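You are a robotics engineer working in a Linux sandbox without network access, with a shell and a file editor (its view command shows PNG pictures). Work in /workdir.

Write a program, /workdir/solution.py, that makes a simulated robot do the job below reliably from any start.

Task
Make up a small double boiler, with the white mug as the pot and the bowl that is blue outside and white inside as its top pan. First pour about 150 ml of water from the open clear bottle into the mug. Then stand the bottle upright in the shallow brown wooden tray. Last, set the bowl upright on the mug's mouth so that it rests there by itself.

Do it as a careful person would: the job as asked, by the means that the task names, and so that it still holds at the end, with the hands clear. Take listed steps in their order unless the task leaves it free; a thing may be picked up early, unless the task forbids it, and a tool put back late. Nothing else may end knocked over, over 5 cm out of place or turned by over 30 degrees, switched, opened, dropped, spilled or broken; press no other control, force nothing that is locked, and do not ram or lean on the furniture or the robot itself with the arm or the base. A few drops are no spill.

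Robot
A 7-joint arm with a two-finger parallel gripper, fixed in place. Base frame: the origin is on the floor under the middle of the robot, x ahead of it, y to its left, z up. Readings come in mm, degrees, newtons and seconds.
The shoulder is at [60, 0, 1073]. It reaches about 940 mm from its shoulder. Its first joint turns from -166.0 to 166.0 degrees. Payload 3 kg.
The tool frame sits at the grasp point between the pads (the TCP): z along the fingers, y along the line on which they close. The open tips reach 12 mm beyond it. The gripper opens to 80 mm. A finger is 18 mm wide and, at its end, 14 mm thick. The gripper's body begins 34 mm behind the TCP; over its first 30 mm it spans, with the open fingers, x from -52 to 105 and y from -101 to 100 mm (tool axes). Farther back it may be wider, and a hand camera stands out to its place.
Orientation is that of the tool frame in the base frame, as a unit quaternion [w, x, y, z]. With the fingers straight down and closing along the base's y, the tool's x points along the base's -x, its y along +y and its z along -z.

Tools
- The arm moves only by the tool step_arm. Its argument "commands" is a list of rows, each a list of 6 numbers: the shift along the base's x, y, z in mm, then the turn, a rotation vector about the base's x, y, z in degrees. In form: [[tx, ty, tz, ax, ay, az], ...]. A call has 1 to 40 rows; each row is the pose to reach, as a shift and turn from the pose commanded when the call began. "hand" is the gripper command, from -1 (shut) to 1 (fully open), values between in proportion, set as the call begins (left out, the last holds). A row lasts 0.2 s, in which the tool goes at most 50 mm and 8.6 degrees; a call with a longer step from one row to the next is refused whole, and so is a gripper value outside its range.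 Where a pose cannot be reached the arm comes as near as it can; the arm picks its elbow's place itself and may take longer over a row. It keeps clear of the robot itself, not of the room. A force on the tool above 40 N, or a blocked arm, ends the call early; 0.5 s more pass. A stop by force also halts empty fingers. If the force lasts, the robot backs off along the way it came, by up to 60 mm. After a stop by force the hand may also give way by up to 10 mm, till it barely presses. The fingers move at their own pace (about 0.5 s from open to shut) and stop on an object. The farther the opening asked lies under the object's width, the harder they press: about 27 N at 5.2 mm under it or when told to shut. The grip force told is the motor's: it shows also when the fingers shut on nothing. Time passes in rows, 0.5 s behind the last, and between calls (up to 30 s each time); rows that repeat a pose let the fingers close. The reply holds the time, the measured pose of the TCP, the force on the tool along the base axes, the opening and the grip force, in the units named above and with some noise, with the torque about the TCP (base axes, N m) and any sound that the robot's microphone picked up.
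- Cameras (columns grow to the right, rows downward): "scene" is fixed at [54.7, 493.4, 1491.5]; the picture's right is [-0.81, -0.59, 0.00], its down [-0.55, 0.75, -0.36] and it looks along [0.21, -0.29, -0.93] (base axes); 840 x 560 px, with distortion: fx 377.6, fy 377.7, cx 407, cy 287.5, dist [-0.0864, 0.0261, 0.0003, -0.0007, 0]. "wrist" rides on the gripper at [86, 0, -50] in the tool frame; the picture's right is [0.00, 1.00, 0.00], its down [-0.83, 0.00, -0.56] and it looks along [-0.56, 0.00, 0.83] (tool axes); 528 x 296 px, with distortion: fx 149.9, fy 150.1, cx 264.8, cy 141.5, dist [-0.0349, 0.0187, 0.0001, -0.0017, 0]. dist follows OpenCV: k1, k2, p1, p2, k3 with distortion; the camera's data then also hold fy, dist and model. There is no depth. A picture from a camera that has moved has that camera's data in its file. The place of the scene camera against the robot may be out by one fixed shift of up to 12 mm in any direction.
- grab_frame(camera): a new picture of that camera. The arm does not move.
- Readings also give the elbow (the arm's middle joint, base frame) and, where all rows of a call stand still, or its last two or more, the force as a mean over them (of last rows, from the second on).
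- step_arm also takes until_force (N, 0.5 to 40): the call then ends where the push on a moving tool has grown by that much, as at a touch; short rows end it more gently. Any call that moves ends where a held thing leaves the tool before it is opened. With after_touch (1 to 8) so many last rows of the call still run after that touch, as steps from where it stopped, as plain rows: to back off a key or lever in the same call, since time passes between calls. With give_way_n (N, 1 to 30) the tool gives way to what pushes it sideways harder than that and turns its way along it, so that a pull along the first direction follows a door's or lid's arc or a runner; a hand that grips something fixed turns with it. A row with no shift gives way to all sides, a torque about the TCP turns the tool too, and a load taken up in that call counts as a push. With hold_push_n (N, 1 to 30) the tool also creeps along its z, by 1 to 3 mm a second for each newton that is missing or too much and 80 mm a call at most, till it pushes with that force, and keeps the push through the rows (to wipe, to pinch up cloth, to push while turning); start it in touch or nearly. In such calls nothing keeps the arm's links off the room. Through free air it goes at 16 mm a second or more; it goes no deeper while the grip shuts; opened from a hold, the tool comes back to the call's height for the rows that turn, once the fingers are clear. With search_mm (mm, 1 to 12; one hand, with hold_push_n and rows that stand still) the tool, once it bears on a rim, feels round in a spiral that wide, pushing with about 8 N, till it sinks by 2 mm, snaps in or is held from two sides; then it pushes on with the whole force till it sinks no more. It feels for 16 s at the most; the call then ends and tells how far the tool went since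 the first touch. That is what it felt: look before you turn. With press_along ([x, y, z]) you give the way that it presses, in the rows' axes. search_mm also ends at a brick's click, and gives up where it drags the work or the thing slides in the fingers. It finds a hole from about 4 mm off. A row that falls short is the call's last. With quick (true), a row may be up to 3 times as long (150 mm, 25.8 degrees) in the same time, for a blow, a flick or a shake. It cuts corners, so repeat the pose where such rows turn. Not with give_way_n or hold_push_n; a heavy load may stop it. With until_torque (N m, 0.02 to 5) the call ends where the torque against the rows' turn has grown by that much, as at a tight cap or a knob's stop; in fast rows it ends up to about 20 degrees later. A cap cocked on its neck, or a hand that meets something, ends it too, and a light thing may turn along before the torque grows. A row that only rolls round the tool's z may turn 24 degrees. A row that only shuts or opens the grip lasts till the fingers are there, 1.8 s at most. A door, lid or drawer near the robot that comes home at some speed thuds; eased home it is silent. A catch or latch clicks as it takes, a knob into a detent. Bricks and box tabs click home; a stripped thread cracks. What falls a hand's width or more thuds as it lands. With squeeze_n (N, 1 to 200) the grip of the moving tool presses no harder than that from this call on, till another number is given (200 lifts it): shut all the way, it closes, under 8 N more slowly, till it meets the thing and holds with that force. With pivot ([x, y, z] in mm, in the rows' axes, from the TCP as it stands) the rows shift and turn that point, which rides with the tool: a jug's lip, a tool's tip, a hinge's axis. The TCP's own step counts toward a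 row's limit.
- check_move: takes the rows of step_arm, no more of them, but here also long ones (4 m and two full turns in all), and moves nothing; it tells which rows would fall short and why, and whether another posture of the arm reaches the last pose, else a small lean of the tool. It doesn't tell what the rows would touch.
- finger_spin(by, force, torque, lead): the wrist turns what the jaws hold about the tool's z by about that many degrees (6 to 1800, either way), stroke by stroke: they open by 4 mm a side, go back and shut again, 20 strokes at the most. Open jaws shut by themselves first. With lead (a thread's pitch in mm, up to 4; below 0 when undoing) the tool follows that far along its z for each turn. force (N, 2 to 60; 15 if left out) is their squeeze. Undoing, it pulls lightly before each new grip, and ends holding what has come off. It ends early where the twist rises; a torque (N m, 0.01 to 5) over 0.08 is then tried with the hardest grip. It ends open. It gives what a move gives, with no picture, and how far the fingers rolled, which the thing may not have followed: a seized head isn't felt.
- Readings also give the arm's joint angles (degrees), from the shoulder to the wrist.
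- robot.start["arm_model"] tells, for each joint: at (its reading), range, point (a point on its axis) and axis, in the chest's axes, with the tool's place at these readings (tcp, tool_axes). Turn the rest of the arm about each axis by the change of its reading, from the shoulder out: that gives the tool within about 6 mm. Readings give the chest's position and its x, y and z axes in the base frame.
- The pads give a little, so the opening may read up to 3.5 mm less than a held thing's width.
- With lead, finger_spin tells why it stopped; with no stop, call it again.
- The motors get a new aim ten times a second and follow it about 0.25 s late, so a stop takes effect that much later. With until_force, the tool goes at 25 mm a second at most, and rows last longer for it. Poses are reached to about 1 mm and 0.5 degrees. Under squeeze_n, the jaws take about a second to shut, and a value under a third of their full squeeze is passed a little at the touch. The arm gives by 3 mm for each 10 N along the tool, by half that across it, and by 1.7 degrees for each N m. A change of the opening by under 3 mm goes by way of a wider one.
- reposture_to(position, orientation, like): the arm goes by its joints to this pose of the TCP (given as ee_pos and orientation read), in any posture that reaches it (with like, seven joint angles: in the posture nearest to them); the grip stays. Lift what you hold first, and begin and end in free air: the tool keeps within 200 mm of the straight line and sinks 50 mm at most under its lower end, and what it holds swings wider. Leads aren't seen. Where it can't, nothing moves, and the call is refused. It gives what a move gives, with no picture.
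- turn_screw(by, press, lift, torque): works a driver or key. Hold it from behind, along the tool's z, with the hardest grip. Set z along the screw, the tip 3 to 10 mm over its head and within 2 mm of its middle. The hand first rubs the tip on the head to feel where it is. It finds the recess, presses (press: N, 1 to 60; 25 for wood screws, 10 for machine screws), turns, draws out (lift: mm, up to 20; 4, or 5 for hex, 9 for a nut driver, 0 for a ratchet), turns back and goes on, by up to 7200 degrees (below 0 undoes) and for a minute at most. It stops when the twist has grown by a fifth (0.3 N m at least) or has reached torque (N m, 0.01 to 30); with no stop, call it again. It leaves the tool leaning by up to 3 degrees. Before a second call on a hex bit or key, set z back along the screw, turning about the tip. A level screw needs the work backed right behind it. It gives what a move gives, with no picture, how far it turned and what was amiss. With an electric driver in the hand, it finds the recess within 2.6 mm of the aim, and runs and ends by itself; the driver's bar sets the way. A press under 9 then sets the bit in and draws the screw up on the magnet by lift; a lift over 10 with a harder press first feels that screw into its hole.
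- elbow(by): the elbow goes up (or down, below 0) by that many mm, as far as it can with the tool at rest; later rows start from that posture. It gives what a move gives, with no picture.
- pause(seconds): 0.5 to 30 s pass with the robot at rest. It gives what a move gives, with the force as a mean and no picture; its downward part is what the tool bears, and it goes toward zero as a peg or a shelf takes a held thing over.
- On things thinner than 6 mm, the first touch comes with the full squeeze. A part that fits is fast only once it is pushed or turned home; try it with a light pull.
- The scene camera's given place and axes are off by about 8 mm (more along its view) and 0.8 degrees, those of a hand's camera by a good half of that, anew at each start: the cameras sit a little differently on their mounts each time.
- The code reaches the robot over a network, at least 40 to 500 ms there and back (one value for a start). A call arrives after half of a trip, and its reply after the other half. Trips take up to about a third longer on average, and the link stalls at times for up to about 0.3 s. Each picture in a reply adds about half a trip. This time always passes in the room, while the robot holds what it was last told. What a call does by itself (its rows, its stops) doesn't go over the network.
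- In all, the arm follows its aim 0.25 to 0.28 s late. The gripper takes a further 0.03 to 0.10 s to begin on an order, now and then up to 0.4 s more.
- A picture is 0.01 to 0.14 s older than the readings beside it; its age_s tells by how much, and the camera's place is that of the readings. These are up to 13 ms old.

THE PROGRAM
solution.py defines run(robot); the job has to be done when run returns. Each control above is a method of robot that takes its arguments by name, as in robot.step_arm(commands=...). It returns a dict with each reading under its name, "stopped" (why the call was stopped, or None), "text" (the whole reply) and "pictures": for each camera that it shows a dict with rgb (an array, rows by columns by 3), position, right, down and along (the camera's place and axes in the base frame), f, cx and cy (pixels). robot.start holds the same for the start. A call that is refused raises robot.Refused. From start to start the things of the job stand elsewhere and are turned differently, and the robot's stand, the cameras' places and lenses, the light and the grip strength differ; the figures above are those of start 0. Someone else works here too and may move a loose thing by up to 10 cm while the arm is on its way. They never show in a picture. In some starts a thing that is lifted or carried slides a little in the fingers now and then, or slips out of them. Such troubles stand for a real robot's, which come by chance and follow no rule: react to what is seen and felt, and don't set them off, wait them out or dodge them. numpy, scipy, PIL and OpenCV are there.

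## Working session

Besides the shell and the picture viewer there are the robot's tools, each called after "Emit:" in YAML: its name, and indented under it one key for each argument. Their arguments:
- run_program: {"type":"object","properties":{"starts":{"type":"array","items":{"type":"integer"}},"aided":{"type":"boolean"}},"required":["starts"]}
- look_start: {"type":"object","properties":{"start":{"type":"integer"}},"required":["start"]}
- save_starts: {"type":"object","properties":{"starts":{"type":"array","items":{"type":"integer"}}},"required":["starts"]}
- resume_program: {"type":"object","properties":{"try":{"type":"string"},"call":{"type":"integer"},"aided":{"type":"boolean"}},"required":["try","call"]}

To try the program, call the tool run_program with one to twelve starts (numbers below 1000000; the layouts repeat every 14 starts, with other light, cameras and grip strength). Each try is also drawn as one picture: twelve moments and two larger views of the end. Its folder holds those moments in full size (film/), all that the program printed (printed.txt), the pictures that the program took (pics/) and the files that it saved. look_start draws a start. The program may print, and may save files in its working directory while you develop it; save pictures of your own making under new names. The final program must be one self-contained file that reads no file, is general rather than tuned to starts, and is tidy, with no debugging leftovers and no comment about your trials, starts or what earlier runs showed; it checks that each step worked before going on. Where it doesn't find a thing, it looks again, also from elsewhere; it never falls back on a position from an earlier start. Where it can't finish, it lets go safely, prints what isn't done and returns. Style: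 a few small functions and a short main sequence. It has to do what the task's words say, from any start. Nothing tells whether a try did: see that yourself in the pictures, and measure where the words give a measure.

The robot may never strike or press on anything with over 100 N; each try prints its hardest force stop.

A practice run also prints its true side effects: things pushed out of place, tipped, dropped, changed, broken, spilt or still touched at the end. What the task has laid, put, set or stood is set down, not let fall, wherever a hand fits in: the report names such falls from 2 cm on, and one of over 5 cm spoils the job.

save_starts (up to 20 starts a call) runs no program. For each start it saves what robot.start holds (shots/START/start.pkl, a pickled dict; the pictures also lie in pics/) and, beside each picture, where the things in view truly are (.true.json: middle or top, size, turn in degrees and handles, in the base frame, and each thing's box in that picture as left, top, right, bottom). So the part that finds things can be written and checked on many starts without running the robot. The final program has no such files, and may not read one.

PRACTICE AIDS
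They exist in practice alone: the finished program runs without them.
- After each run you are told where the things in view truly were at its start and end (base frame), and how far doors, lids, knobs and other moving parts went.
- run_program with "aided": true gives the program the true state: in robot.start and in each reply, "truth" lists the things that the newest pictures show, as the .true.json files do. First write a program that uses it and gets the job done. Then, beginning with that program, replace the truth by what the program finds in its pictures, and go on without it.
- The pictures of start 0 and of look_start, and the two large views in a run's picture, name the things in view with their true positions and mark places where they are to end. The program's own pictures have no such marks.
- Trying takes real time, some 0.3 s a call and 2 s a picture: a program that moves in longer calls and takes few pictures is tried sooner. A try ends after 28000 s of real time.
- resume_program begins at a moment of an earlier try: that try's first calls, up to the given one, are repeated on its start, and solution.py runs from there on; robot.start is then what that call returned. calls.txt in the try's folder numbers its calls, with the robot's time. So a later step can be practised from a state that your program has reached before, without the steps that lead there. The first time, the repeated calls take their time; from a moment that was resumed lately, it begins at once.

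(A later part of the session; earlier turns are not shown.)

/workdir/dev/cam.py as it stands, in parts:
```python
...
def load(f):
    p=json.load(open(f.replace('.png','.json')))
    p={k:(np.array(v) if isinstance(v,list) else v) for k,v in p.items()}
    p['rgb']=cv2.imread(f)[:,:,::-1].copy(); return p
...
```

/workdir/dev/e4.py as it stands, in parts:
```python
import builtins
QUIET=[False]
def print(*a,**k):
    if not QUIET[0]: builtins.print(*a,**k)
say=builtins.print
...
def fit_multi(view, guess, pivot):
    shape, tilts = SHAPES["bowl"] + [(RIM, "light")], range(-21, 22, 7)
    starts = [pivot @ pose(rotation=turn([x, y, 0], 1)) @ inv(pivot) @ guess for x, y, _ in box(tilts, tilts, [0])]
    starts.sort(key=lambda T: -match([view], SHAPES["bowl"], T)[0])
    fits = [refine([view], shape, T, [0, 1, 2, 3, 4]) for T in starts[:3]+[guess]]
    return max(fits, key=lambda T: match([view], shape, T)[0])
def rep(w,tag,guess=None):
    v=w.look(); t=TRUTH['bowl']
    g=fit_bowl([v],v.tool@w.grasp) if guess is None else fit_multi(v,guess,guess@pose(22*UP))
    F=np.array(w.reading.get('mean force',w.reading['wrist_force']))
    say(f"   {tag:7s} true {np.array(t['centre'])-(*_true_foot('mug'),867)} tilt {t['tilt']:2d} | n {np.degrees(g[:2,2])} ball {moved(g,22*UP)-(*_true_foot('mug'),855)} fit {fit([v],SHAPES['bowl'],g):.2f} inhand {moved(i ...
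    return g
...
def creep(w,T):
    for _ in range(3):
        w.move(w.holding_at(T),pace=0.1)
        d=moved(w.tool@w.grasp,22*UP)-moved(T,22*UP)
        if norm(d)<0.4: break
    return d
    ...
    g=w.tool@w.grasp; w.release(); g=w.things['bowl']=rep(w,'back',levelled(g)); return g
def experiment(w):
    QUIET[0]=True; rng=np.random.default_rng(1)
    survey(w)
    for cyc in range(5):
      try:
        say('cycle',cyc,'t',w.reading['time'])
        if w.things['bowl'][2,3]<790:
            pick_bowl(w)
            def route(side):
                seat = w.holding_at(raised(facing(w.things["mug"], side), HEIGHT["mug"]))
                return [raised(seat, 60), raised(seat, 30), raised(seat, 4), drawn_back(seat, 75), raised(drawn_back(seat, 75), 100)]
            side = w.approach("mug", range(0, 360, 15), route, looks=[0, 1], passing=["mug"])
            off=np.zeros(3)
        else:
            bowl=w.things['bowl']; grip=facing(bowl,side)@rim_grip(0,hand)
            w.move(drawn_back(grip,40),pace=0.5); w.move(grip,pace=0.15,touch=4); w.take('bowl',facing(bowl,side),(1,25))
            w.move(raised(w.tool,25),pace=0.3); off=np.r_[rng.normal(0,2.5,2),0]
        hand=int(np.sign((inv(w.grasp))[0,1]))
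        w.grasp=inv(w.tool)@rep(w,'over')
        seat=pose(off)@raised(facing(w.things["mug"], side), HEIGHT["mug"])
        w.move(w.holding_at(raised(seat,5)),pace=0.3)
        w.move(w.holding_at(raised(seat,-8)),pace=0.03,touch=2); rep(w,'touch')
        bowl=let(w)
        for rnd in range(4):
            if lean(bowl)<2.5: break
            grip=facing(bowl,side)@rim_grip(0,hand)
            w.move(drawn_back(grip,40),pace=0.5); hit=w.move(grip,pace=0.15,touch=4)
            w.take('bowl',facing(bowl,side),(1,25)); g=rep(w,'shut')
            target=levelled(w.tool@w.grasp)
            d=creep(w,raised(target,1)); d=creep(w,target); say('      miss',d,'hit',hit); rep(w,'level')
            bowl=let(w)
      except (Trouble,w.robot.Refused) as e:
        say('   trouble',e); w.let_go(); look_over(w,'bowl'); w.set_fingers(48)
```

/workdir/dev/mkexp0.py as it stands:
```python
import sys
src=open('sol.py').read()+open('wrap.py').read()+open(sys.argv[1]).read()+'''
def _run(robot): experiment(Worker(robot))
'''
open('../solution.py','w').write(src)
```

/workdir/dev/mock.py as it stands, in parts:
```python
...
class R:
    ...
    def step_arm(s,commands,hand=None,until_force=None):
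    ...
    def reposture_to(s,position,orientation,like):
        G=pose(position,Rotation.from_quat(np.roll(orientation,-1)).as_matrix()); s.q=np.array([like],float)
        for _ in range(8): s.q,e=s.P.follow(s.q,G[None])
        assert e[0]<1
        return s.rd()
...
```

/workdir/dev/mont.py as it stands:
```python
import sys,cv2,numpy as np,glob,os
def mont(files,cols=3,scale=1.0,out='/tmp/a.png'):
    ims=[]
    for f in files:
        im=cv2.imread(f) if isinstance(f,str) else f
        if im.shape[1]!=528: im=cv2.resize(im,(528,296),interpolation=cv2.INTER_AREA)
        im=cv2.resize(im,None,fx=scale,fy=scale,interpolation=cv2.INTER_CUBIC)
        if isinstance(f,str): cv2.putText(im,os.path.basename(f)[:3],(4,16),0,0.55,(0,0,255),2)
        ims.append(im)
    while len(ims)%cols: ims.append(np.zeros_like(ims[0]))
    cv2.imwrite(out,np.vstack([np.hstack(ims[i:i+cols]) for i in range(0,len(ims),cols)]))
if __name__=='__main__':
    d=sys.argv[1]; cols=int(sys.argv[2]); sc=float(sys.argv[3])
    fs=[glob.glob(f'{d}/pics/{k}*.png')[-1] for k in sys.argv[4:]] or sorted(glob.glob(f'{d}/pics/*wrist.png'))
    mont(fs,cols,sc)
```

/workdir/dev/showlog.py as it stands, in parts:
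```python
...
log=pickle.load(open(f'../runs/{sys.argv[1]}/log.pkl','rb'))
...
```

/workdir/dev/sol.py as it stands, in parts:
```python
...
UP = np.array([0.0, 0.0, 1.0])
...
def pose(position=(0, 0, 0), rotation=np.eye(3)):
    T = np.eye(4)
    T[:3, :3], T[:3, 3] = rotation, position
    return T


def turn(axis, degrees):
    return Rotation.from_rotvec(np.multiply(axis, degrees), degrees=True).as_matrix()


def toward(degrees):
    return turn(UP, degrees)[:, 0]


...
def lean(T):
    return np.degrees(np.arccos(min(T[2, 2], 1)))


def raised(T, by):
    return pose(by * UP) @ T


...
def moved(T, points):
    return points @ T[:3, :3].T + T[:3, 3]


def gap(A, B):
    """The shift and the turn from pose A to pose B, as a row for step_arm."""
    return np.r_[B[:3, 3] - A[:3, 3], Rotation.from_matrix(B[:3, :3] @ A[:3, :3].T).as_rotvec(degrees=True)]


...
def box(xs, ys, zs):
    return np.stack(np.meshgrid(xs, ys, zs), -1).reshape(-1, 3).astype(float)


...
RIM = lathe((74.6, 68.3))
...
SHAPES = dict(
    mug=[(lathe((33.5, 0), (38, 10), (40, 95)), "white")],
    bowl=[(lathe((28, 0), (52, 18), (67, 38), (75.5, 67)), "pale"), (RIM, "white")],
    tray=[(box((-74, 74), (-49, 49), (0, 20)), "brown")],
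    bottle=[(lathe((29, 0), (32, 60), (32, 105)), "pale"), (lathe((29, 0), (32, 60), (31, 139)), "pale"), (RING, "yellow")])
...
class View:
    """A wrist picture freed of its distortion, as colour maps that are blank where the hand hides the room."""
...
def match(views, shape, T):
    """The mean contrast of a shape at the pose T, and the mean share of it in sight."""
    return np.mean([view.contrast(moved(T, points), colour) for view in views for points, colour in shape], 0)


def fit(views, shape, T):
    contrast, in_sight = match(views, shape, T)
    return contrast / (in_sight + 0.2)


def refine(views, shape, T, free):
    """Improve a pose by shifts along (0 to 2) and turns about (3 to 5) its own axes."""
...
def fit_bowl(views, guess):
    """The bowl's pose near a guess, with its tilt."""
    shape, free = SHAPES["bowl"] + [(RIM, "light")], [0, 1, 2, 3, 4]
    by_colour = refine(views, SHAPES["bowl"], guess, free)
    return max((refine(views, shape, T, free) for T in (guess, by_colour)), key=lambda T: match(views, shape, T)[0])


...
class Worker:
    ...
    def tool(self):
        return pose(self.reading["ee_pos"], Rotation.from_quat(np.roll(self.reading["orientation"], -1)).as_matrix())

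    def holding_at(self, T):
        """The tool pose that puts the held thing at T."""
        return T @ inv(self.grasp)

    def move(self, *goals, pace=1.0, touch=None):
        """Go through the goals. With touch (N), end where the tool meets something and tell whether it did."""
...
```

```bash
cd /workdir/runs; for s in 20 25 27; do echo "== $s"; cut -c1-165 014_start$s/printed.txt | grep -v miss | sed 's/  */ /g' | head -48; done
```

```text
== 20
cycle 0 t 11.7
 over true [-4.2 -1. 34. ] tilt 1 | n [ 0.3 -0.4] ball [-4.1 1.9 32.4] fit 0.26 inhand [ -3. -59.2 36.2] w 11.5 F [-0.6 0.1 -3.5]
 touch true [-4.2 -1. 3. ] tilt 1 | n [ 0.2 -0.1] ball [-3.5 1.4 1.6] fit 0.26 inhand [ -3.4 -59.2 35.8] w 11.5 F [ 0.9 0.1 -3.5]
 back true [ 0.8 1. -1. ] tilt 9 | n [8. 5.1] ball [-0.6 1.5 -1.8] fit 0.49 inhand [ -5.5 -60.5 115.5] w 47.5 F [-0.1 0.7 -0.3]
 shut true [2.8 2.3 0. ] tilt 10 | n [8.4 7.6] ball [ 1.4 1.8 -2.4] fit 0.26 inhand [ -2. -61. 36.7] w 11.0 F [-0.7 -0.8 -0. ]
 level true [-0.2 0.6 0. ] tilt 2 | n [0.5 1.6] ball [-2. 3.4 -0.3] fit 0.27 inhand [ -2.4 -57.8 34. ] w 11.0 F [-0.6 -0.1 2.3]
 back true [-0.2 0.6 0. ] tilt 2 | n [0.4 2.7] ball [ 0.3 1.8 -1.5] fit 0.45 inhand [ -1.6 -61.1 109.5] w 47.8 F [ 0.4 -0.5 0.5]
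 shut true [-0.2 1.6 1. ] tilt 4 | n [1.1 3.2] ball [-0.4 3.9 -1. ] fit 0.24 inhand [ -3.7 -59.1 35.2] w 10.4 F [-0.4 -0.9 0. ]
 level true [-0.2 0.6 0. ] tilt 1 | n [0.8 0.2] ball [-0.1 3.3 -0.5] fit 0.27 inhand [ -4.5 -59.2 35.1] w 10.3 F [-1.1 -1.4 2.2]
 back true [-0.2 0.6 0. ] tilt 1 | n [1. 1.7] ball [-0.9 2.3 -1.3] fit 0.45 inhand [ -3.4 -60.6 109.3] w 48.2 F [-0.1 -0.2 -0.1]
cycle 1 t 125.9
 over true [ 0.8 2.2 26. ] tilt 2 | n [0.1 1.1] ball [ 0.9 4.3 24.8] fit 0.26 inhand [ -3.7 -59.9 35. ] w 10.0 F [ 0. -0.1 -4.1]
 touch true [-5.2 0.2 3. ] tilt 1 | n [-0.1 0.2] ball [-4.2 2.2 1.5] fit 0.27 inhand [ -3.3 -60.4 35.3] w 10.0 F [ 0.3 -0.4 -2.8]
 back true [ 1.8 -0.8 0. ] tilt 12 | n [12.5 0.6] ball [-0.9 1.6 -0.7] fit 0.52 inhand [ -6.3 -64.3 112.5] w 48.0 F [-0.8 -0.2 -1.1]
 shut true [2.8 0.2 0. ] tilt 11 | n [11.9 1.1] ball [ 1. 1.8 -1.8] fit 0.35 inhand [ -0.9 -61.1 37.3] w 10.1 F [-0.4 -0.5 -0.1]
 level true [-0.2 0.2 1. ] tilt 2 | n [-0.4 0. ] ball [-0.9 3.5 -0.1] fit 0.26 inhand [ -1.2 -59.3 35.5] w 10.1 F [-0.9 -0.5 0. ]
 back true [-0.2 0.2 0. ] tilt 2 | n [-0.2 0.7] ball [-0.3 2. -1. ] fit 0.46 inhand [ -1.4 -60.1 114. ] w 48.0 F [ 0. -0.1 0.3]
cycle 2 t 172.0
 over true [-1.2 0.2 24. ] tilt 2 | n [-0.8 0.3] ball [ 0. 2.6 23.3] fit 0.27 inhand [ -0.5 -60.7 35.1] w 9.9 F [ 0.3 0. -2.5]
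 touch true [-4.2 -5.8 3. ] tilt 1 | n [-0. -0.1] ball [-5. -2.8 1.7] fit 0.28 inhand [ -0.7 -59.4 34.3] w 9.9 F [ 0. 0.4 -2.9]
 back true [0.8 1.2 0. ] tilt 13 | n [ 7.7 10.8] ball [-0.5 0.6 -0.9] fit 0.52 inhand [ -7.8 -61.1 113.6] w 48.4 F [ 0.1 0.6 -0.3]
 shut true [0.8 1.2 0. ] tilt 13 | n [ 7.6 11.5] ball [ 0.4 -0.5 -2.1] fit 0.26 inhand [ 0.8 -60.9 37. ] w 11.2 F [ 0.5 -0.7 0.1]
 level true [-0.3 -0.4 1. ] tilt 1 | n [0. 0.2] ball [ 0.4 2.7 -1. ] fit 0.27 inhand [ -1.4 -60. 35.9] w 11.1 F [0.7 2.2 0. ]
 back true [-0.3 0.6 0. ] tilt 2 | n [0.2 1.9] ball [-0.3 1.9 -1. ] fit 0.46 inhand [ -1.7 -60. 110.2] w 48.4 F [ 0.1 -0.3 -0.4]
cycle 3 t 220.1
 over true [ 0.7 1.6 22. ] tilt 1 | n [1.1 0.2] ball [ 0.7 4.2 21.3] fit 0.25 inhand [ -1.3 -58.7 37.2] w 11.6 F [-0.1 -0.4 -4.5]
 touch true [-3.3 -1.4 3. ] tilt 2 | n [-0.5 0.4] ball [-1.3 0.7 1.1] fit 0.26 inhand [ -1.5 -59.3 38.2] w 11.6 F [ 0.2 -0.4 -1.5]
 back true [0.7 1.6 0. ] tilt 6 | n [5.1 4.6] ball [ 0.3 1.9 -1.4] fit 0.48 inhand [ -5.8 -60.1 117.2] w 47.9 F [-0.1 -0.6 0.1]
 shut true [0.7 1.9 0. ] tilt 6 | n [4.7 4.4] ball [ 0.8 2.5 -1.3] fit 0.26 inhand [ -0.6 -60.5 36.7] w 11.3 F [-0.4 -0.3 -0.1]
 level true [-0.3 0.6 1. ] tilt 1 | n [-0.1 -0.3] ball [ 1.5 2.9 -1. ] fit 0.26 inhand [ -2. -60.7 36.7] w 11.2 F [-0.9 -0.4 -0.7]
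 back true [-0.3 0.6 0. ] tilt 1 | n [0.1 0.5] ball [-0.2 1.9 -0.7] fit 0.45 inhand [ 0.3 -59.2 109.8] w 47.4 F [-0.5 0.3 0.6]
cycle 4 t 265.6
 over true [-0.3 0.6 25. ] tilt 1 | n [-0.2 -0.4] ball [ 1.2 2.6 24. ] fit 0.26 inhand [ -2. -60.4 36.7] w 11.7 F [-0.5 0.3 -3.4]
 touch true [-8.3 -1.4 3. ] tilt 1 | n [-0.3 0. ] ball [-6.5 1.2 1.3] fit 0.27 inhand [ -2.2 -60.5 37. ] w 11.7 F [-0.7 0.7 -3.6]
 back true [-2.3 0.9 1. ] tilt 20 | n [19.9 0.4] ball [-5.6 1.7 0.1] fit 0.54 inhand [ -5.3 -63.3 114.6] w 47.5 F [-0.5 -0.2 -1. ]
 shut true [-1.3 0.9 1. ] tilt 20 | n [20.4 -0.1] ball [-5.1 3.1 0.8] fit 0.46 inhand [ -1.1 -59.5 34.7] w 11.7 F [-0.6 -0.4 0.2]
 level true [-6.3 0.6 2. ] tilt 1 | n [ 1.3 -0.7] ball [-5.6 3.4 0.9] fit 0.28 inhand [ -1.4 -58.8 34.9] w 11.6 F [ 1.2 -0.4 -0.1]
 back true [1.7 0.6 0. ] tilt 12 | n [12.7 0.7] ball [-0.5 1.9 -1. ] fit 0.51 inhand [ -5.2 -65. 114.9] w 47.7 F [-0.5 0.4 0.4]
 shut true [1.7 0.6 0. ] tilt 12 | n [12.7 0.5] ball [ 0.4 2.3 -1.4] fit 0.35 inhand [ -0.6 -60.3 36.7] w 11.4 F [-0.9 0.2 -0.2]
 level true [-0.3 0.9 1. ] tilt 1 | n [0.1 0.3] ball [ 0.5 3. -0.7] fit 0.27 inhand [ -1.3 -60.5 36.1] w 11.3 F [ 1.2 -1. -0.7]
 back true [-0.3 0.9 0. ] tilt 1 | n [0.3 0.8] ball [-0.5 2.2 -0.8] fit 0.45 inhand [ -0.3 -59.7 111.4] w 48.3 F [-0.3 -0.4 -0.4]
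== 25
cycle 0 t 12.8
 over true [-3.4 1.4 29. ] tilt 5 | n [ 1.1 -4.8] ball [-0.9 2.4 28.4] fit 0.28 inhand [ -2.3 -53.1 46.3] w 13.1 F [ 0.5 -1.2 -3.8]
 touch true [-1.4 -0.6 2. ] tilt 1 | n [-0.2 -0.1] ball [0.5 1.3 1.9] fit 0.26 inhand [ -2.4 -52.4 45.6] w 13.0 F [ 0.8 0.8 -3.8]
 back true [2.6 1.4 0. ] tilt 9 | n [8.3 3. ] ball [ 3.4 0.1 -0.2] fit 0.41 inhand [ -8. -53. 123.5] w 48.1 F [ 0.2 0.3 -0.1]
 shut true [2.8 0.6 0. ] tilt 10 | n [9.1 3.2] ball [ 3. -0.4 -0.4] fit 0.30 inhand [ -1.2 -61.3 35.4] w 11.6 F [-1.3 0.2 0. ]
 level true [ 1.4 -0.8 1. ] tilt 2 | n [1.7 0.3] ball [ 3.3 -0.2 0.4] fit 0.33 inhand [ -1.4 -61. 34.9] w 11.5 F [-2.6 1.9 2.4]
 back true [0.4 0.2 0. ] tilt 2 | n [1.6 0.8] ball [2.2 0.5 0.5] fit 0.45 inhand [ -2.1 -59.8 107.4] w 47.6 F [-0.6 -0.4 0.7]
cycle 1 t 108.2
 over true [ 3. 0.9 23. ] tilt 4 | n [3.2 0.8] ball [ 4.8 1.6 22.8] fit 0.31 inhand [ -3.5 -60.3 36.4] w 11.5 F [ 0.6 -0.1 -3.8]
 touch true [-3. 2.9 2. ] tilt 0 | n [-0.2 -0.4] ball [-0.4 3.9 1.5] fit 0.31 inhand [ -3.6 -60.3 36.7] w 11.5 F [-0.3 -0.7 -2.4]
 back true [ 1. -1.1 0. ] tilt 11 | n [ 8. -7.2] ball [ 2.3 -0.5 -0.9] fit 0.49 inhand [ -5.7 -65. 116.3] w 48.3 F [0.1 0.2 0.2]
 shut true [ 3.2 -0.9 0. ] tilt 11 | n [ 8.8 -6.4] ball [ 2.8 -0.4 -0. ] fit 0.37 inhand [ -1.9 -61.7 35.2] w 11.1 F [-0.9 -0.1 0.1]
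 level true [1.4 0.3 0. ] tilt 3 | n [2.4 1.2] ball [2.9 0.4 0.1] fit 0.33 inhand [ -2.7 -61.2 35.3] w 11.0 F [-0.5 0.3 0.1]
 back true [1.4 0.3 0. ] tilt 3 | n [3.1 1.3] ball [2.6 0.2 0.4] fit 0.45 inhand [ -2.8 -62.2 110.9] w 47.9 F [ 0.4 -0.3 0.1]
 shut true [1.8 1.8 1. ] tilt 5 | n [3.9 2.4] ball [2.6 0.6 0.6] fit 0.31 inhand [ -3. -61.5 35.6] w 10.3 F [-1.1 -0.4 0. ]
 level true [ 2.6 -0.4 2. ] tilt 2 | n [1.1 1.6] ball [ 3.7 -1.4 1. ] fit 0.31 inhand [ -3. -61.9 35.5] w 10.2 F [-0.8 -1.5 0. ]
 back true [-1.4 1.6 0. ] tilt 9 | n [-4.6 6.7] ball [ 1.6 1.1 -0.1] fit 0.41 inhand [ -0.1 -60.3 111.1] w 48.6 F [0.5 0. 0.4]
 shut true [-1.4 1.6 0. ] tilt 8 | n [-6.2 5.7] ball [ 3.2 1.1 -0.8] fit 0.27 inhand [ 0.2 -59.6 37.1] w 11.2 F [-0.5 1. -0.1]
 level true [ 1.6 -0.4 1. ] tilt 2 | n [-1.5 0.9] ball [ 3.6 -0. 1.2] fit 0.31 inhand [ -0.3 -61.1 35.2] w 10.9 F [-1.2 1.4 -0.1]
 back true [-1.4 1.6 0. ] tilt 8 | n [-6.1 3.9] ball [1.9 0.7 0.1] fit 0.41 inhand [ 1.7 -57.9 109.7] w 48.0 F [-0.2 0.3 -0.1]
 shut true [-1.4 0.6 0. ] tilt 7 | n [-6.6 3.2] ball [ 2.8 0.2 -0.5] fit 0.29 inhand [ 0.7 -60.6 36.7] w 11.7 F [-0.8 1.1 0. ]
 level true [ 1.6 -0.4 2. ] tilt 2 | n [-0.3 1.3] ball [ 2.8 -0.5 0.3] fit 0.28 inhand [ 0. -61.1 35.9] w 11.3 F [-0.1 0. -0.1]
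 back true [-1.6 1.3 -1. ] tilt 10 | n [-9.6 6. ] ball [ 2. -0.8 -1.9] fit 0.42 inhand [ 2.5 -59.4 112.1] w 47.9 F [-0.3 0.3 0.1]
cycle 2 t 239.8
 over true [ 0.4 3.3 12. ] tilt 8 | n [-7.2 -5.9] ball [17.6 -2.2 12.1] fit 0.21 inhand [-12.1 -60.4 50. ] w 11.9 F [ 0.1 -0.4 -3.8]
 touch true [-17.6 7.3 3. ] tilt 2 | n [1.1 0.7] ball [-9. -5.6 0.9] fit 0.23 inhand [ -3.6 -63.2 52.6] w 11.9 F [-0.2 0. -2. ]
 back true [-18.6 7.3 2. ] tilt 0 | n [-0.3 -0.2] ball [-16. 7.4 1.7] fit 0.37 inhand [ -0.3 -52.6 120. ] w 47.9 F [ 0.2 -1.1 -1.1]
cycle 3 t 263.3
 over true [-18.6 6.3 27. ] tilt 0 | n [-0.2 -0.5] ball [-16.2 7. 26.4] fit 0.32 inhand [ -1. -61.1 36.2] w 11.7 F [ 0.7 0.2 -3.6]
 touch true [-0.6 4.3 2. ] tilt 0 | n [-0. -0.] ball [1.8 4.2 1.9] fit 0.32 inhand [ -1. -61.3 36.2] w 11.7 F [ 0.4 0.1 -2.1]
 back true [0.4 1.3 1. ] tilt 17 | n [ 5.6 -15.5] ball [1.3 3.1 0.5] fit 0.50 inhand [ -1.8 -64.4 115.4] w 47.6 F [ 0.5 -0.3 0.1]
 shut true [ 0.4 -1.7 1. ] tilt 16 | n [ 4.9 -14.9] ball [0.1 1.8 1.3] fit 0.45 inhand [ -1.3 -60.9 34.9] w 11.6 F [ 0.4 0.9 -0. ]
 level true [-1.6 1.3 2. ] tilt 1 | n [0.4 0.6] ball [-0.5 1.6 1. ] fit 0.31 inhand [ -0.7 -61.3 35.6] w 11.6 F [-0.9 2.8 6.2]
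 back true [ 1.4 -0.7 0. ] tilt 7 | n [ 5.8 -2.6] ball [ 2.8 -0.9 -0.9] fit 0.47 inhand [ -5. -64.4 112.8] w 47.8 F [-0.5 0.2 -0.6]
 shut true [ 2.6 -0.4 0. ] tilt 7 | n [ 6.3 -2.6] ball [ 3.5 -0.3 -0.1] fit 0.32 inhand [ -1. -61. 35.2] w 11.8 F [-1.1 0.5 0. ]
 level true [0.6 0.6 0. ] tilt 2 | n [1.4 0.3] ball [2.8 0.3 0.4] fit 0.32 inhand [ -0.6 -60.7 34.6] w 11.6 F [-1.9 1. 1.4]
 back true [0.6 0.6 0. ] tilt 1 | n [1.4 0.4] ball [2.5 0.5 0.5] fit 0.44 inhand [ -0.3 -60.4 110.9] w 47.7 F [0.5 0.6 0.1]
cycle 4 t 344.7
 over true [ 4. 3. 20.] tilt 6 | n [ 4.5 -1.9] ball [ 3.3 3.6 21. ] fit 0.29 inhand [ -1.3 -58.1 38.7] w 11.8 F [ 0.2 0.1 -4.3]
 touch true [-7. 6. 2.] tilt 1 | n [-0.3 -0.8] ball [-5. 6.8 2.2] fit 0.31 inhand [ -2.9 -58.2 39.6] w 11.7 F [ 0.3 -0.4 -2.9]
 back true [-16. 16. 2.] tilt 0 | n [0.2 0.1] ball [-13.2 16.5 1.9] fit 0.45 inhand [ 3.6 -47.2 110.5] w 48.1 F [-0.3 -0.3 0. ]
== 27
cycle 0 t 14.7
 trouble the bowl doesn't show in the hand
cycle 1 t 88.9
 over true [-6.2 -1. 34. ] tilt 0 | n [ 0. -0.4] ball [-2.1 -1. 33.1] fit 0.25 inhand [ -1.3 -53.9 53. ] w 14.1 F [-0.3 -0.2 -3.9]
 touch true [-5.2 -1. 3. ] tilt 1 | n [-0.6 0.6] ball [-1. -2. 1.8] fit 0.26 inhand [ -1.6 -53.9 52.4] w 14.0 F [ 0.4 -0.3 -3. ]
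 back true [ 1.8 1. -1. ] tilt 10 | n [9.7 2.3] ball [-0.6 -0.7 -0.3] fit 0.41 inhand [ -4.8 -53.7 128.7] w 48.1 F [-0.4 0. -0.9]
 shut true [1.8 0.7 0. ] tilt 9 | n [9.1 1.6] ball [-0.1 0.8 -0.6] fit 0.30 inhand [ -0. -61.1 36. ] w 11.2 F [-0. 1.2 0.3]
 level true [-2.2 -1.6 2. ] tilt 3 | n [-0.2 2. ] ball [-0.6 -0.5 1.3] fit 0.27 inhand [ 0.8 -62.1 34.4] w 11.2 F [ 1.2 -0.2 3.1]
 back true [-0.2 2.4 0. ] tilt 10 | n [ 1. 10.7] ball [-0.1 -0.3 -0.5] fit 0.45 inhand [ -1. -60.3 110.4] w 47.9 F [-0.4 -0.7 -0.7]
 shut true [-0.2 2.4 0. ] tilt 10 | n [0.7 9.6] ball [ 0.5 0.8 -1.1] fit 0.24 inhand [ -1.1 -60.5 35.9] w 10.3 F [ 0.2 0.7 -0.1]
 level true [-0.2 -0.6 1. ] tilt 2 | n [-1.2 -0.3] ball [0.8 0.4 1. ] fit 0.27 inhand [ -0.7 -61.2 34.3] w 9.8 F [-0.2 -1. -1.7]
 back true [-1.2 0.4 0. ] tilt 4 | n [-2.8 2.5] ball [-0.3 -0.2 0.3] fit 0.44 inhand [ 0.1 -59.2 109.7] w 48.3 F [ 0.4 0.4 -0.3]
 shut true [-1.2 0.4 0. ] tilt 5 | n [-3.2 1.7] ball [-0.8 1. 0.1] fit 0.25 inhand [ -0.4 -60.6 37.1] w 10.2 F [-0.9 1.1 -0.1]
 level true [ 0.8 -0.3 1. ] tilt 2 | n [-1.5 -0.2] ball [1.9 1.4 0.8] fit 0.26 inhand [ -1. -61.5 36.6] w 10.0 F [-0.5 -1.1 -2.8]
 back true [-1.2 -0.3 0. ] tilt 6 | n [-3.6 -0.7] ball [-2.6 -0.5 1.1] fit 0.43 inhand [ 3.5 -57.7 112.3] w 48.1 F [-0.2 0.3 0.5]
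 shut true [-2.2 -0.6 0. ] tilt 6 | n [-5.4 -1. ] ball [-0.2 1.1 -0.2] fit 0.23 inhand [ -4.1 -61.3 36.8] w 9.9 F [ 0.2 0. -0.1]
 level true [-1.2 0.4 0. ] tilt 3 | n [-2.2 0.1] ball [-0.2 1.8 0. ] fit 0.26 inhand [ -3.8 -61.7 37.1] w 9.9 F [ 1.6 -0.3 -0.6]
 back true [-1.2 0.4 0. ] tilt 3 | n [-1.8 1.5] ball [-0.5 -0. 0.1] fit 0.43 inhand [ -4. -63.3 112.5] w 47.8 F [-0.3 0. -0.4]
cycle 2 t 255.1
 over true [ 0.8 -0.6 25. ] tilt 2 | n [-1.7 -0. ] ball [ 2.4 1.3 24.6] fit 0.25 inhand [ -3.1 -60.5 37.7] w 10.6 F [ 0.4 0.5 -3.4]
 touch true [-3.2 0.4 2. ] tilt 1 | n [ 0.4 -0.1] ball [-3.2 1.6 2.4] fit 0.26 inhand [ -2.5 -60.2 37.3] w 10.6 F [ 0.6 0.8 -2.6]
 back true [1.8 0.1 0. ] tilt 8 | n [7.8 1.7] ball [-0.3 -0.4 -0.2] fit 0.47 inhand [ -3.8 -65.1 115.8] w 47.5 F [ 0. 0.2 -0.4]
 shut true [2.8 0.1 0. ] tilt 8 | n [8.6 0.5] ball [ 0.6 0.5 -0.1] fit 0.28 inhand [ 1.4 -59.3 36.4] w 10.5 F [-1. 1.1 0. ]
 level true [ 0.8 -0.9 1. ] tilt 1 | n [ 0.5 -1.3] ball [1.2 0.6 0.4] fit 0.26 inhand [ 1. -60.1 36.4] w 10.5 F [-0.2 1.7 -0.6]
 back true [-0.2 0.1 0. ] tilt 1 | n [0.2 0.3] ball [-0.3 0.1 0.7] fit 0.43 inhand [ 0.7 -60. 110.5] w 48.7 F [ 0.7 0.3 -0.1]
cycle 3 t 308.2
 over true [-0.2 -1.9 26. ] tilt 1 | n [ 0. -1.1] ball [ 1. -0.1 25.2] fit 0.25 inhand [ -0.4 -60.2 35.5] w 10.7 F [ 0.7 0.4 -3.3]
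 touch true [-1.2 -3.9 2. ] tilt 1 | n [ 0.2 -0.2] ball [-0.9 -2.6 1.6] fit 0.26 inhand [ -0.2 -60.2 35.7] w 10.2 F [-0.3 0.8 -2. ]
 back true [0.8 2.1 0. ] tilt 11 | n [ 4.6 10.7] ball [-0.2 -0.8 -0.1] fit 0.47 inhand [ -4.9 -59.4 112.6] w 47.6 F [-0.4 0.4 -0.1]
 shut true [0.8 2.1 0. ] tilt 11 | n [4.4 9.6] ball [ 0.1 0.7 -0.6] fit 0.23 inhand [ -1.6 -60.1 36.8] w 10.5 F [-0.9 0.7 0.1]
 level true [ 0.8 -0.6 3. ] tilt 3 | n [-1.7 0.4] ball [1.6 0.8 2.7] fit 0.25 inhand [ -1.9 -61.5 34.8] w 10.3 F [-0.2 -0.3 -3.2]
 back true [-2.2 0.7 0. ] tilt 9 | n [-6.5 2.1] ball [-2.9 -0.9 0.8] fit 0.41 inhand [ 1.4 -58.8 111.9] w 48.2 F [0.3 0. 0.8]
 shut true [-1.2 0.7 0. ] tilt 9 | n [-7.4 1.4] ball [ 0.9 1.8 -0.5] fit 0.22 inhand [ -3.3 -61. 36.2] w 10.1 F [-1.2 0.4 -0. ]
 level true [ 0.8 -0.3 1. ] tilt 2 | n [-0.9 -0.7] ball [-2.8 2.6 2.5] fit 0.25 inhand [ -2.4 -57.9 32.2] w 10.0 F [-0.5 0.2 0.5]
 back true [-2.2 0.7 -1. ] tilt 9 | n [-9.4 1.7] ball [-1.4 -0.5 -1.1] fit 0.41 inhand [ -0.1 -58.7 111.4] w 48.3 F [-0.1 0. -0.8]
 shut true [-2.2 0.7 -1. ] tilt 9 | n [-8.2 2. ] ball [ 1. 0.7 -2.1] fit 0.23 inhand [ -1.9 -60.9 36.2] w 10.3 F [ 0.6 0.1 -0.1]
 level true [-0.2 0.7 0. ] tilt 1 | n [-0.6 0.2] ball [ 0.9 1.4 -0.3] fit 0.26 inhand [ -2.3 -61. 34.1] w 10.3 F [-2.3 1. 4. ]
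 back true [-0.2 0.7 0. ] tilt 1 | n [-0.1 0.9] ball [-0.6 0.2 0.2] fit 0.42 inhand [ -0.8 -62. 105.9] w 48.4 F [-0.4 0.3 1.3]
cycle 4 t 414.7
 over true [ 1.8 0.7 24. ] tilt 0 | n [ 0.8 -0.4] ball [ 1.2 2.6 24.8] fit 0.24 inhand [ -2.8 -58.9 34.6] w 10.3 F [-0.1 -0.7 -3.1]
 touch true [-0.2 0.7 1. ] tilt 1 | n [-0.2 0.3] ball [-0.2 1.4 0.5] fit 0.26 inhand [ -2.8 -59.7 35.4] w 10.3 F [ 0.6 -0.2 -1.5]
 back true [-0.2 0.7 0. ] tilt 1 | n [-0.3 1. ] ball [ 0.6 -0.5 -1. ] fit 0.41 inhand [ -1.1 -60.6 112.7] w 48.4 F [-0.1 0.2 0.5]
```

```bash
cd /workdir/dev
cat showlog.py vb.py; python - <<'E'
import pickle
for s in (25,27):
    L=pickle.load(open(f'../runs/014_start{s}/log.pkl','rb'))
    print(s,[(i,e['tag'].split('/')[-1][:8],e['width'],e['truth'].get('bowl',{}).get('tilt')) for i,e in enumerate(L) if e['held'] and (s==27 and i<24 or s==25 and (i<14 or 28<i<34))])
E
```

```text
import pickle,sys,cv2
from mont import mont
log=pickle.load(open(f'../runs/{sys.argv[1]}/log.pkl','rb'))
if len(sys.argv)==2: print([(i,e['tag']) for i,e in enumerate(log)]); sys.exit()
ims=[]
for i in map(int,sys.argv[3:]):
    e=log[i]; im=cv2.resize(e['pic']['rgb'][:,:,::-1].copy(),(528,296)); cv2.putText(im,f"{i} {e['tag']}",(4,290),0,0.55,(0,0,255),2); ims.append(im)
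mont(ims,int(sys.argv[2]))
import pickle,sys
from sol import *
from mont import mont
exec(open('t_bowl2.py').read().split('for f in')[0])
ims=[]
for a in sys.argv[1:]:
    r,i=a.split(':'); e=pickle.load(open(f'../runs/{r}/log.pkl','rb'))[int(i)]
    v=View(e['pic'],e['tool'],e['width'],e['mount']); g=v.tool@e['grasp']; T=fit_bowl2(v,g,v.tool,(0,7,14))
    im=v.rgb[:,:,::-1].copy(); im[np.isnan(v.maps['pale'])]//=2
    for TT,c in ((g,(0,255,0)),(T,(0,0,255))):
        for p,_ in SHAPES['bowl']: cv2.polylines(im,[cv2.convexHull(v.project(moved(TT,p))).round().astype(np.int32)],True,c,1)
    cv2.putText(im,a,(4,305),0,0.55,(0,0,255),2); ims.append(im[:,:360]); ims.append(np.repeat(np.uint8(255*np.nan_to_num(v.maps['white'],nan=.3))[:,:360,None],3,2))
mont(ims,4)
25 [(9, 'pick_bow', 11.7, 1), (10, 'approach', 12.3, 5), (11, 'approach', 13.1, 5), (12, 'rep', 13.1, 5), (13, 'rep', 13.0, 1), (30, 'rep', 11.7, 7), (31, 'rep', 11.3, 2), (33, 'rep', 11.9, 8)]
27 [(9, 'pick_bow', 12.6, 20), (15, 'pick_bow', 14.1, 12), (16, 'approach', 14.1, 0), (17, 'approach', 14.1, 0), (18, 'rep', 14.1, 0), (19, 'rep', 14.0, 1), (21, 'rep', 11.2, 9), (22, 'rep', 11.2, 3)]
```

```bash
cd /workdir/dev; python vb.py 014_start27:9 014_start27:15 014_start27:18 014_start27:22 014_start25:33 014_start25:11
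```

```text
(no output)
```

View /tmp/a.png

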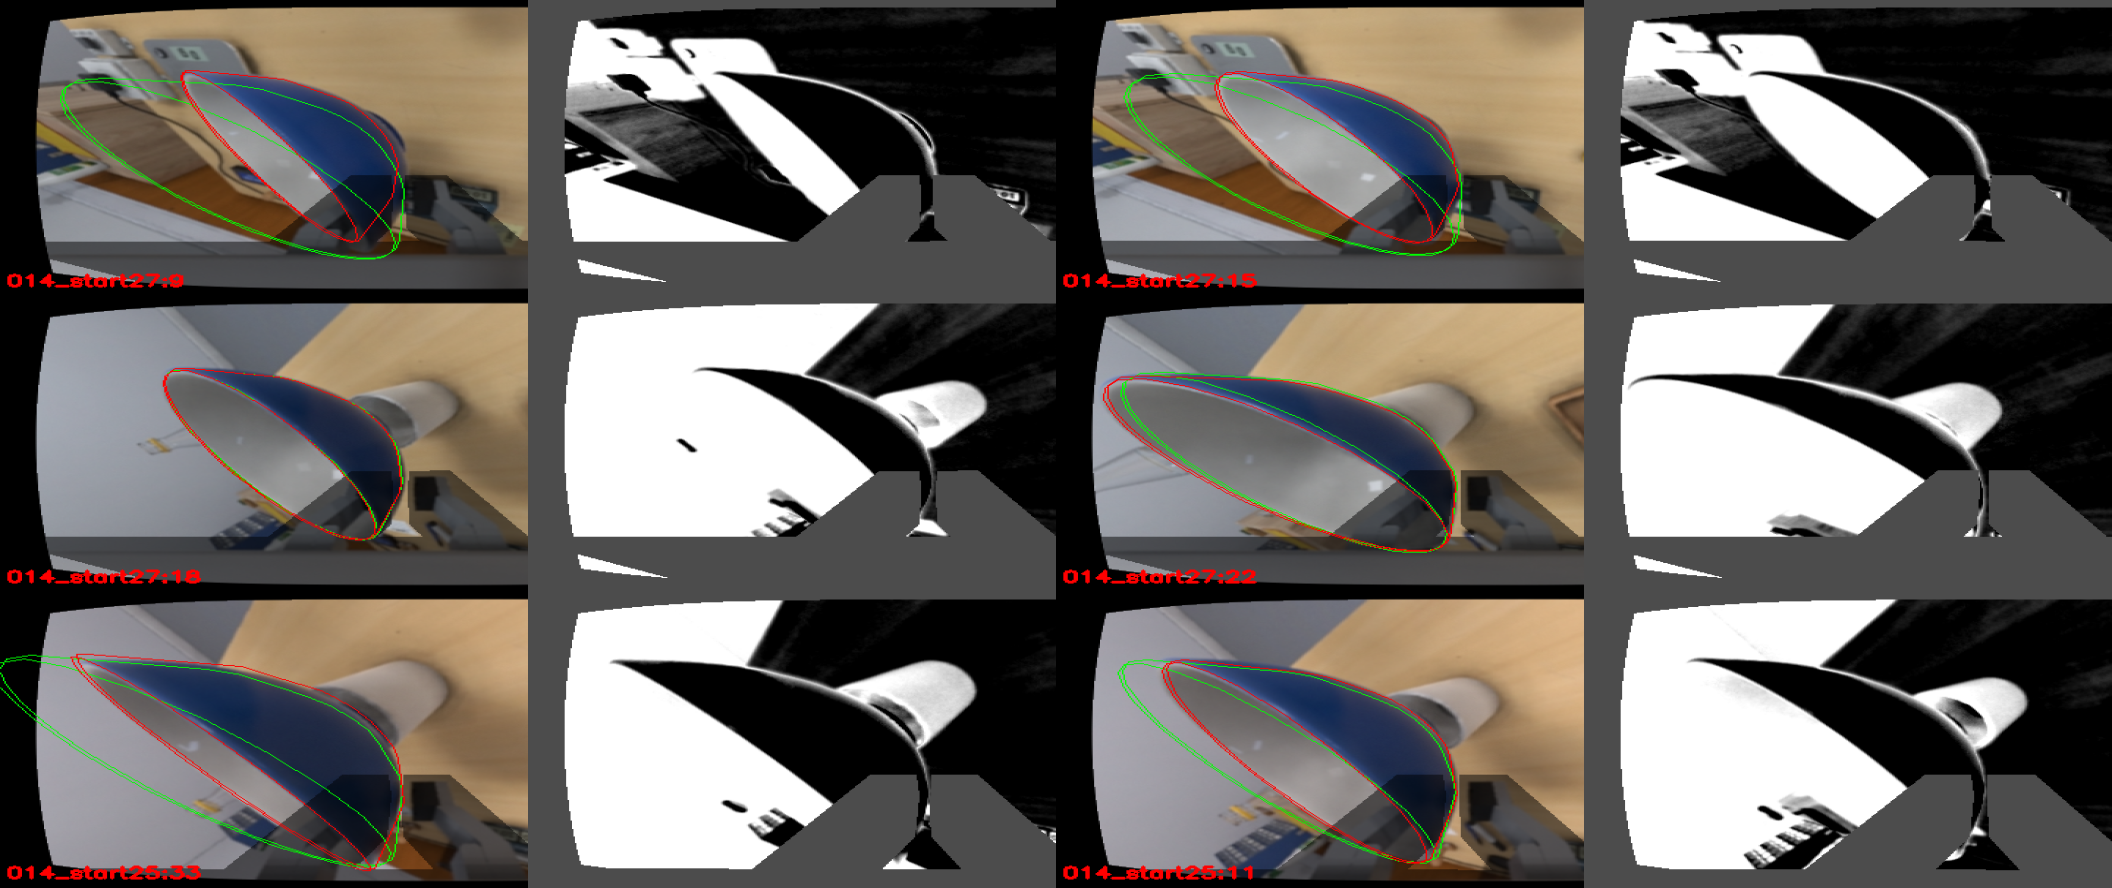

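```bash
cd /workdir/dev; cat > t_bowl5.py <<'E'
# dumps candidate in-hand fits with several scores, for choosing a selection rule
import pickle,glob,sys,time
from multiprocessing import Pool
from sol import *
BODY=SHAPES['bowl'][0][0]
def cands(view, guess):
    shape, tilts = SHAPES["bowl"] + [(RIM, "light")], range(-28, 29, 7)
    P=view.tool
    starts = [P @ pose(slide * UP, turn([x, y, 0], 1)) @ inv(P) @ guess for x, y, slide in box(tilts, tilts, (0,7,14))]
    starts.sort(key=lambda T: -match([view], SHAPES["bowl"], T)[0])
    return [fit_bowl([view],guess)]+[refine([view], shape, T, [0, 1, 2, 3, 4]) for T in starts[:3]]
def job(f):
    out=[]; L=pickle.load(open(f,'rb'))
    for i,e in enumerate(L):
        t=e['truth'].get('bowl')
        if not t or e['held']!='bowl': continue
        v=View(e['pic'],e['tool'],e['width'],e['mount']); g=v.tool@e['grasp']
        C=cands(v,g)
        out.append(dict(f=f[8:-8],i=i,tag=e['tag'],true=t,guess=g,tool=v.tool,C=C,S=[[match([v],[p],T)[0] for p in SHAPES['bowl']+[(RIM,'light'),(BODY,'blue'),(RIM,'blue'),(BODY,'light')]] for T in C],fit=[fit([v],SHAPES['bowl'],T) for T in C]))
    return out
if __name__=='__main__':
    fs=sorted(glob.glob('../runs/01[234]*/log.pkl')+glob.glob('../runs/009*/log.pkl'))
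    pickle.dump(sum(Pool(2).map(job,fs,1),[]),open('/tmp/cands.pkl','wb'))
E
OMP_NUM_THREADS=1 nohup python t_bowl5.py > /tmp/t5.log 2>&1 &
python - <<'E'
s=open('e4.py').read()
s=s.replace("""            d=creep(w,raised(target,1)); d=creep(w,target); say('      miss',d,'hit',hit); rep(w,'level')
""","""            K[0]+=1; V=K[0]%3; say('      variant',V)
            if V==0: w.move(w.holding_at(raised(target,-0.7)),pace=0.1)
            if V==1:
                w.move(raised(w.tool,4),pace=0.1); creep(w,raised(target,4)); w.move(w.holding_at(raised(target,-4)),pace=0.03,touch=2)
            if V==2:
                g0=w.tool@w.grasp; rv=gap(g0,target)[3:]; n=int(norm(rv)/0.8)+2
                w.reading=w.robot.step_arm(commands=[[0,0,0,*(rv*min(k/n,1)).tolist()] for k in range(1,min(n+5,40))],pivot=(moved(g0,22*UP)-w.tool[:3,3]).tolist(),hold_push_n=2,press_along=[0,0,-1])
                say('      ',w.reading['stopped'])
            rep(w,'level')
""").replace("QUIET=[False]","QUIET=[False]; K=[0]").replace("lean(bowl)<2.5","lean(bowl)<4").replace("range(5):\n      try","range(8):\n      try").replace("rng.normal(0,2.5,2),0]","0,0,0]+3.5*toward(rng.uniform(0,360))")
s=s.replace("g=fit_bowl([v],v.tool@w.grasp) if guess is None","g=(fit_multi(v,v.tool@w.grasp,v.tool) if tag=='over' else fit_bowl([v],v.tool@w.grasp)) if guess is None")
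s=s.replace("; rep(w,'touch')","").replace("; g=rep(w,'shut')","")
s=s.replace("def experiment(w):","def fit_bowl(views,guess,_f=_fb): return _f(views,guess)\ndef experiment(w):")
open('e5.py','w').write(s)
E
python mkexp0.py e5.py; python -c "
import ast;ast.parse(open('../solution.py').read())"
```

```text
(no output)
```

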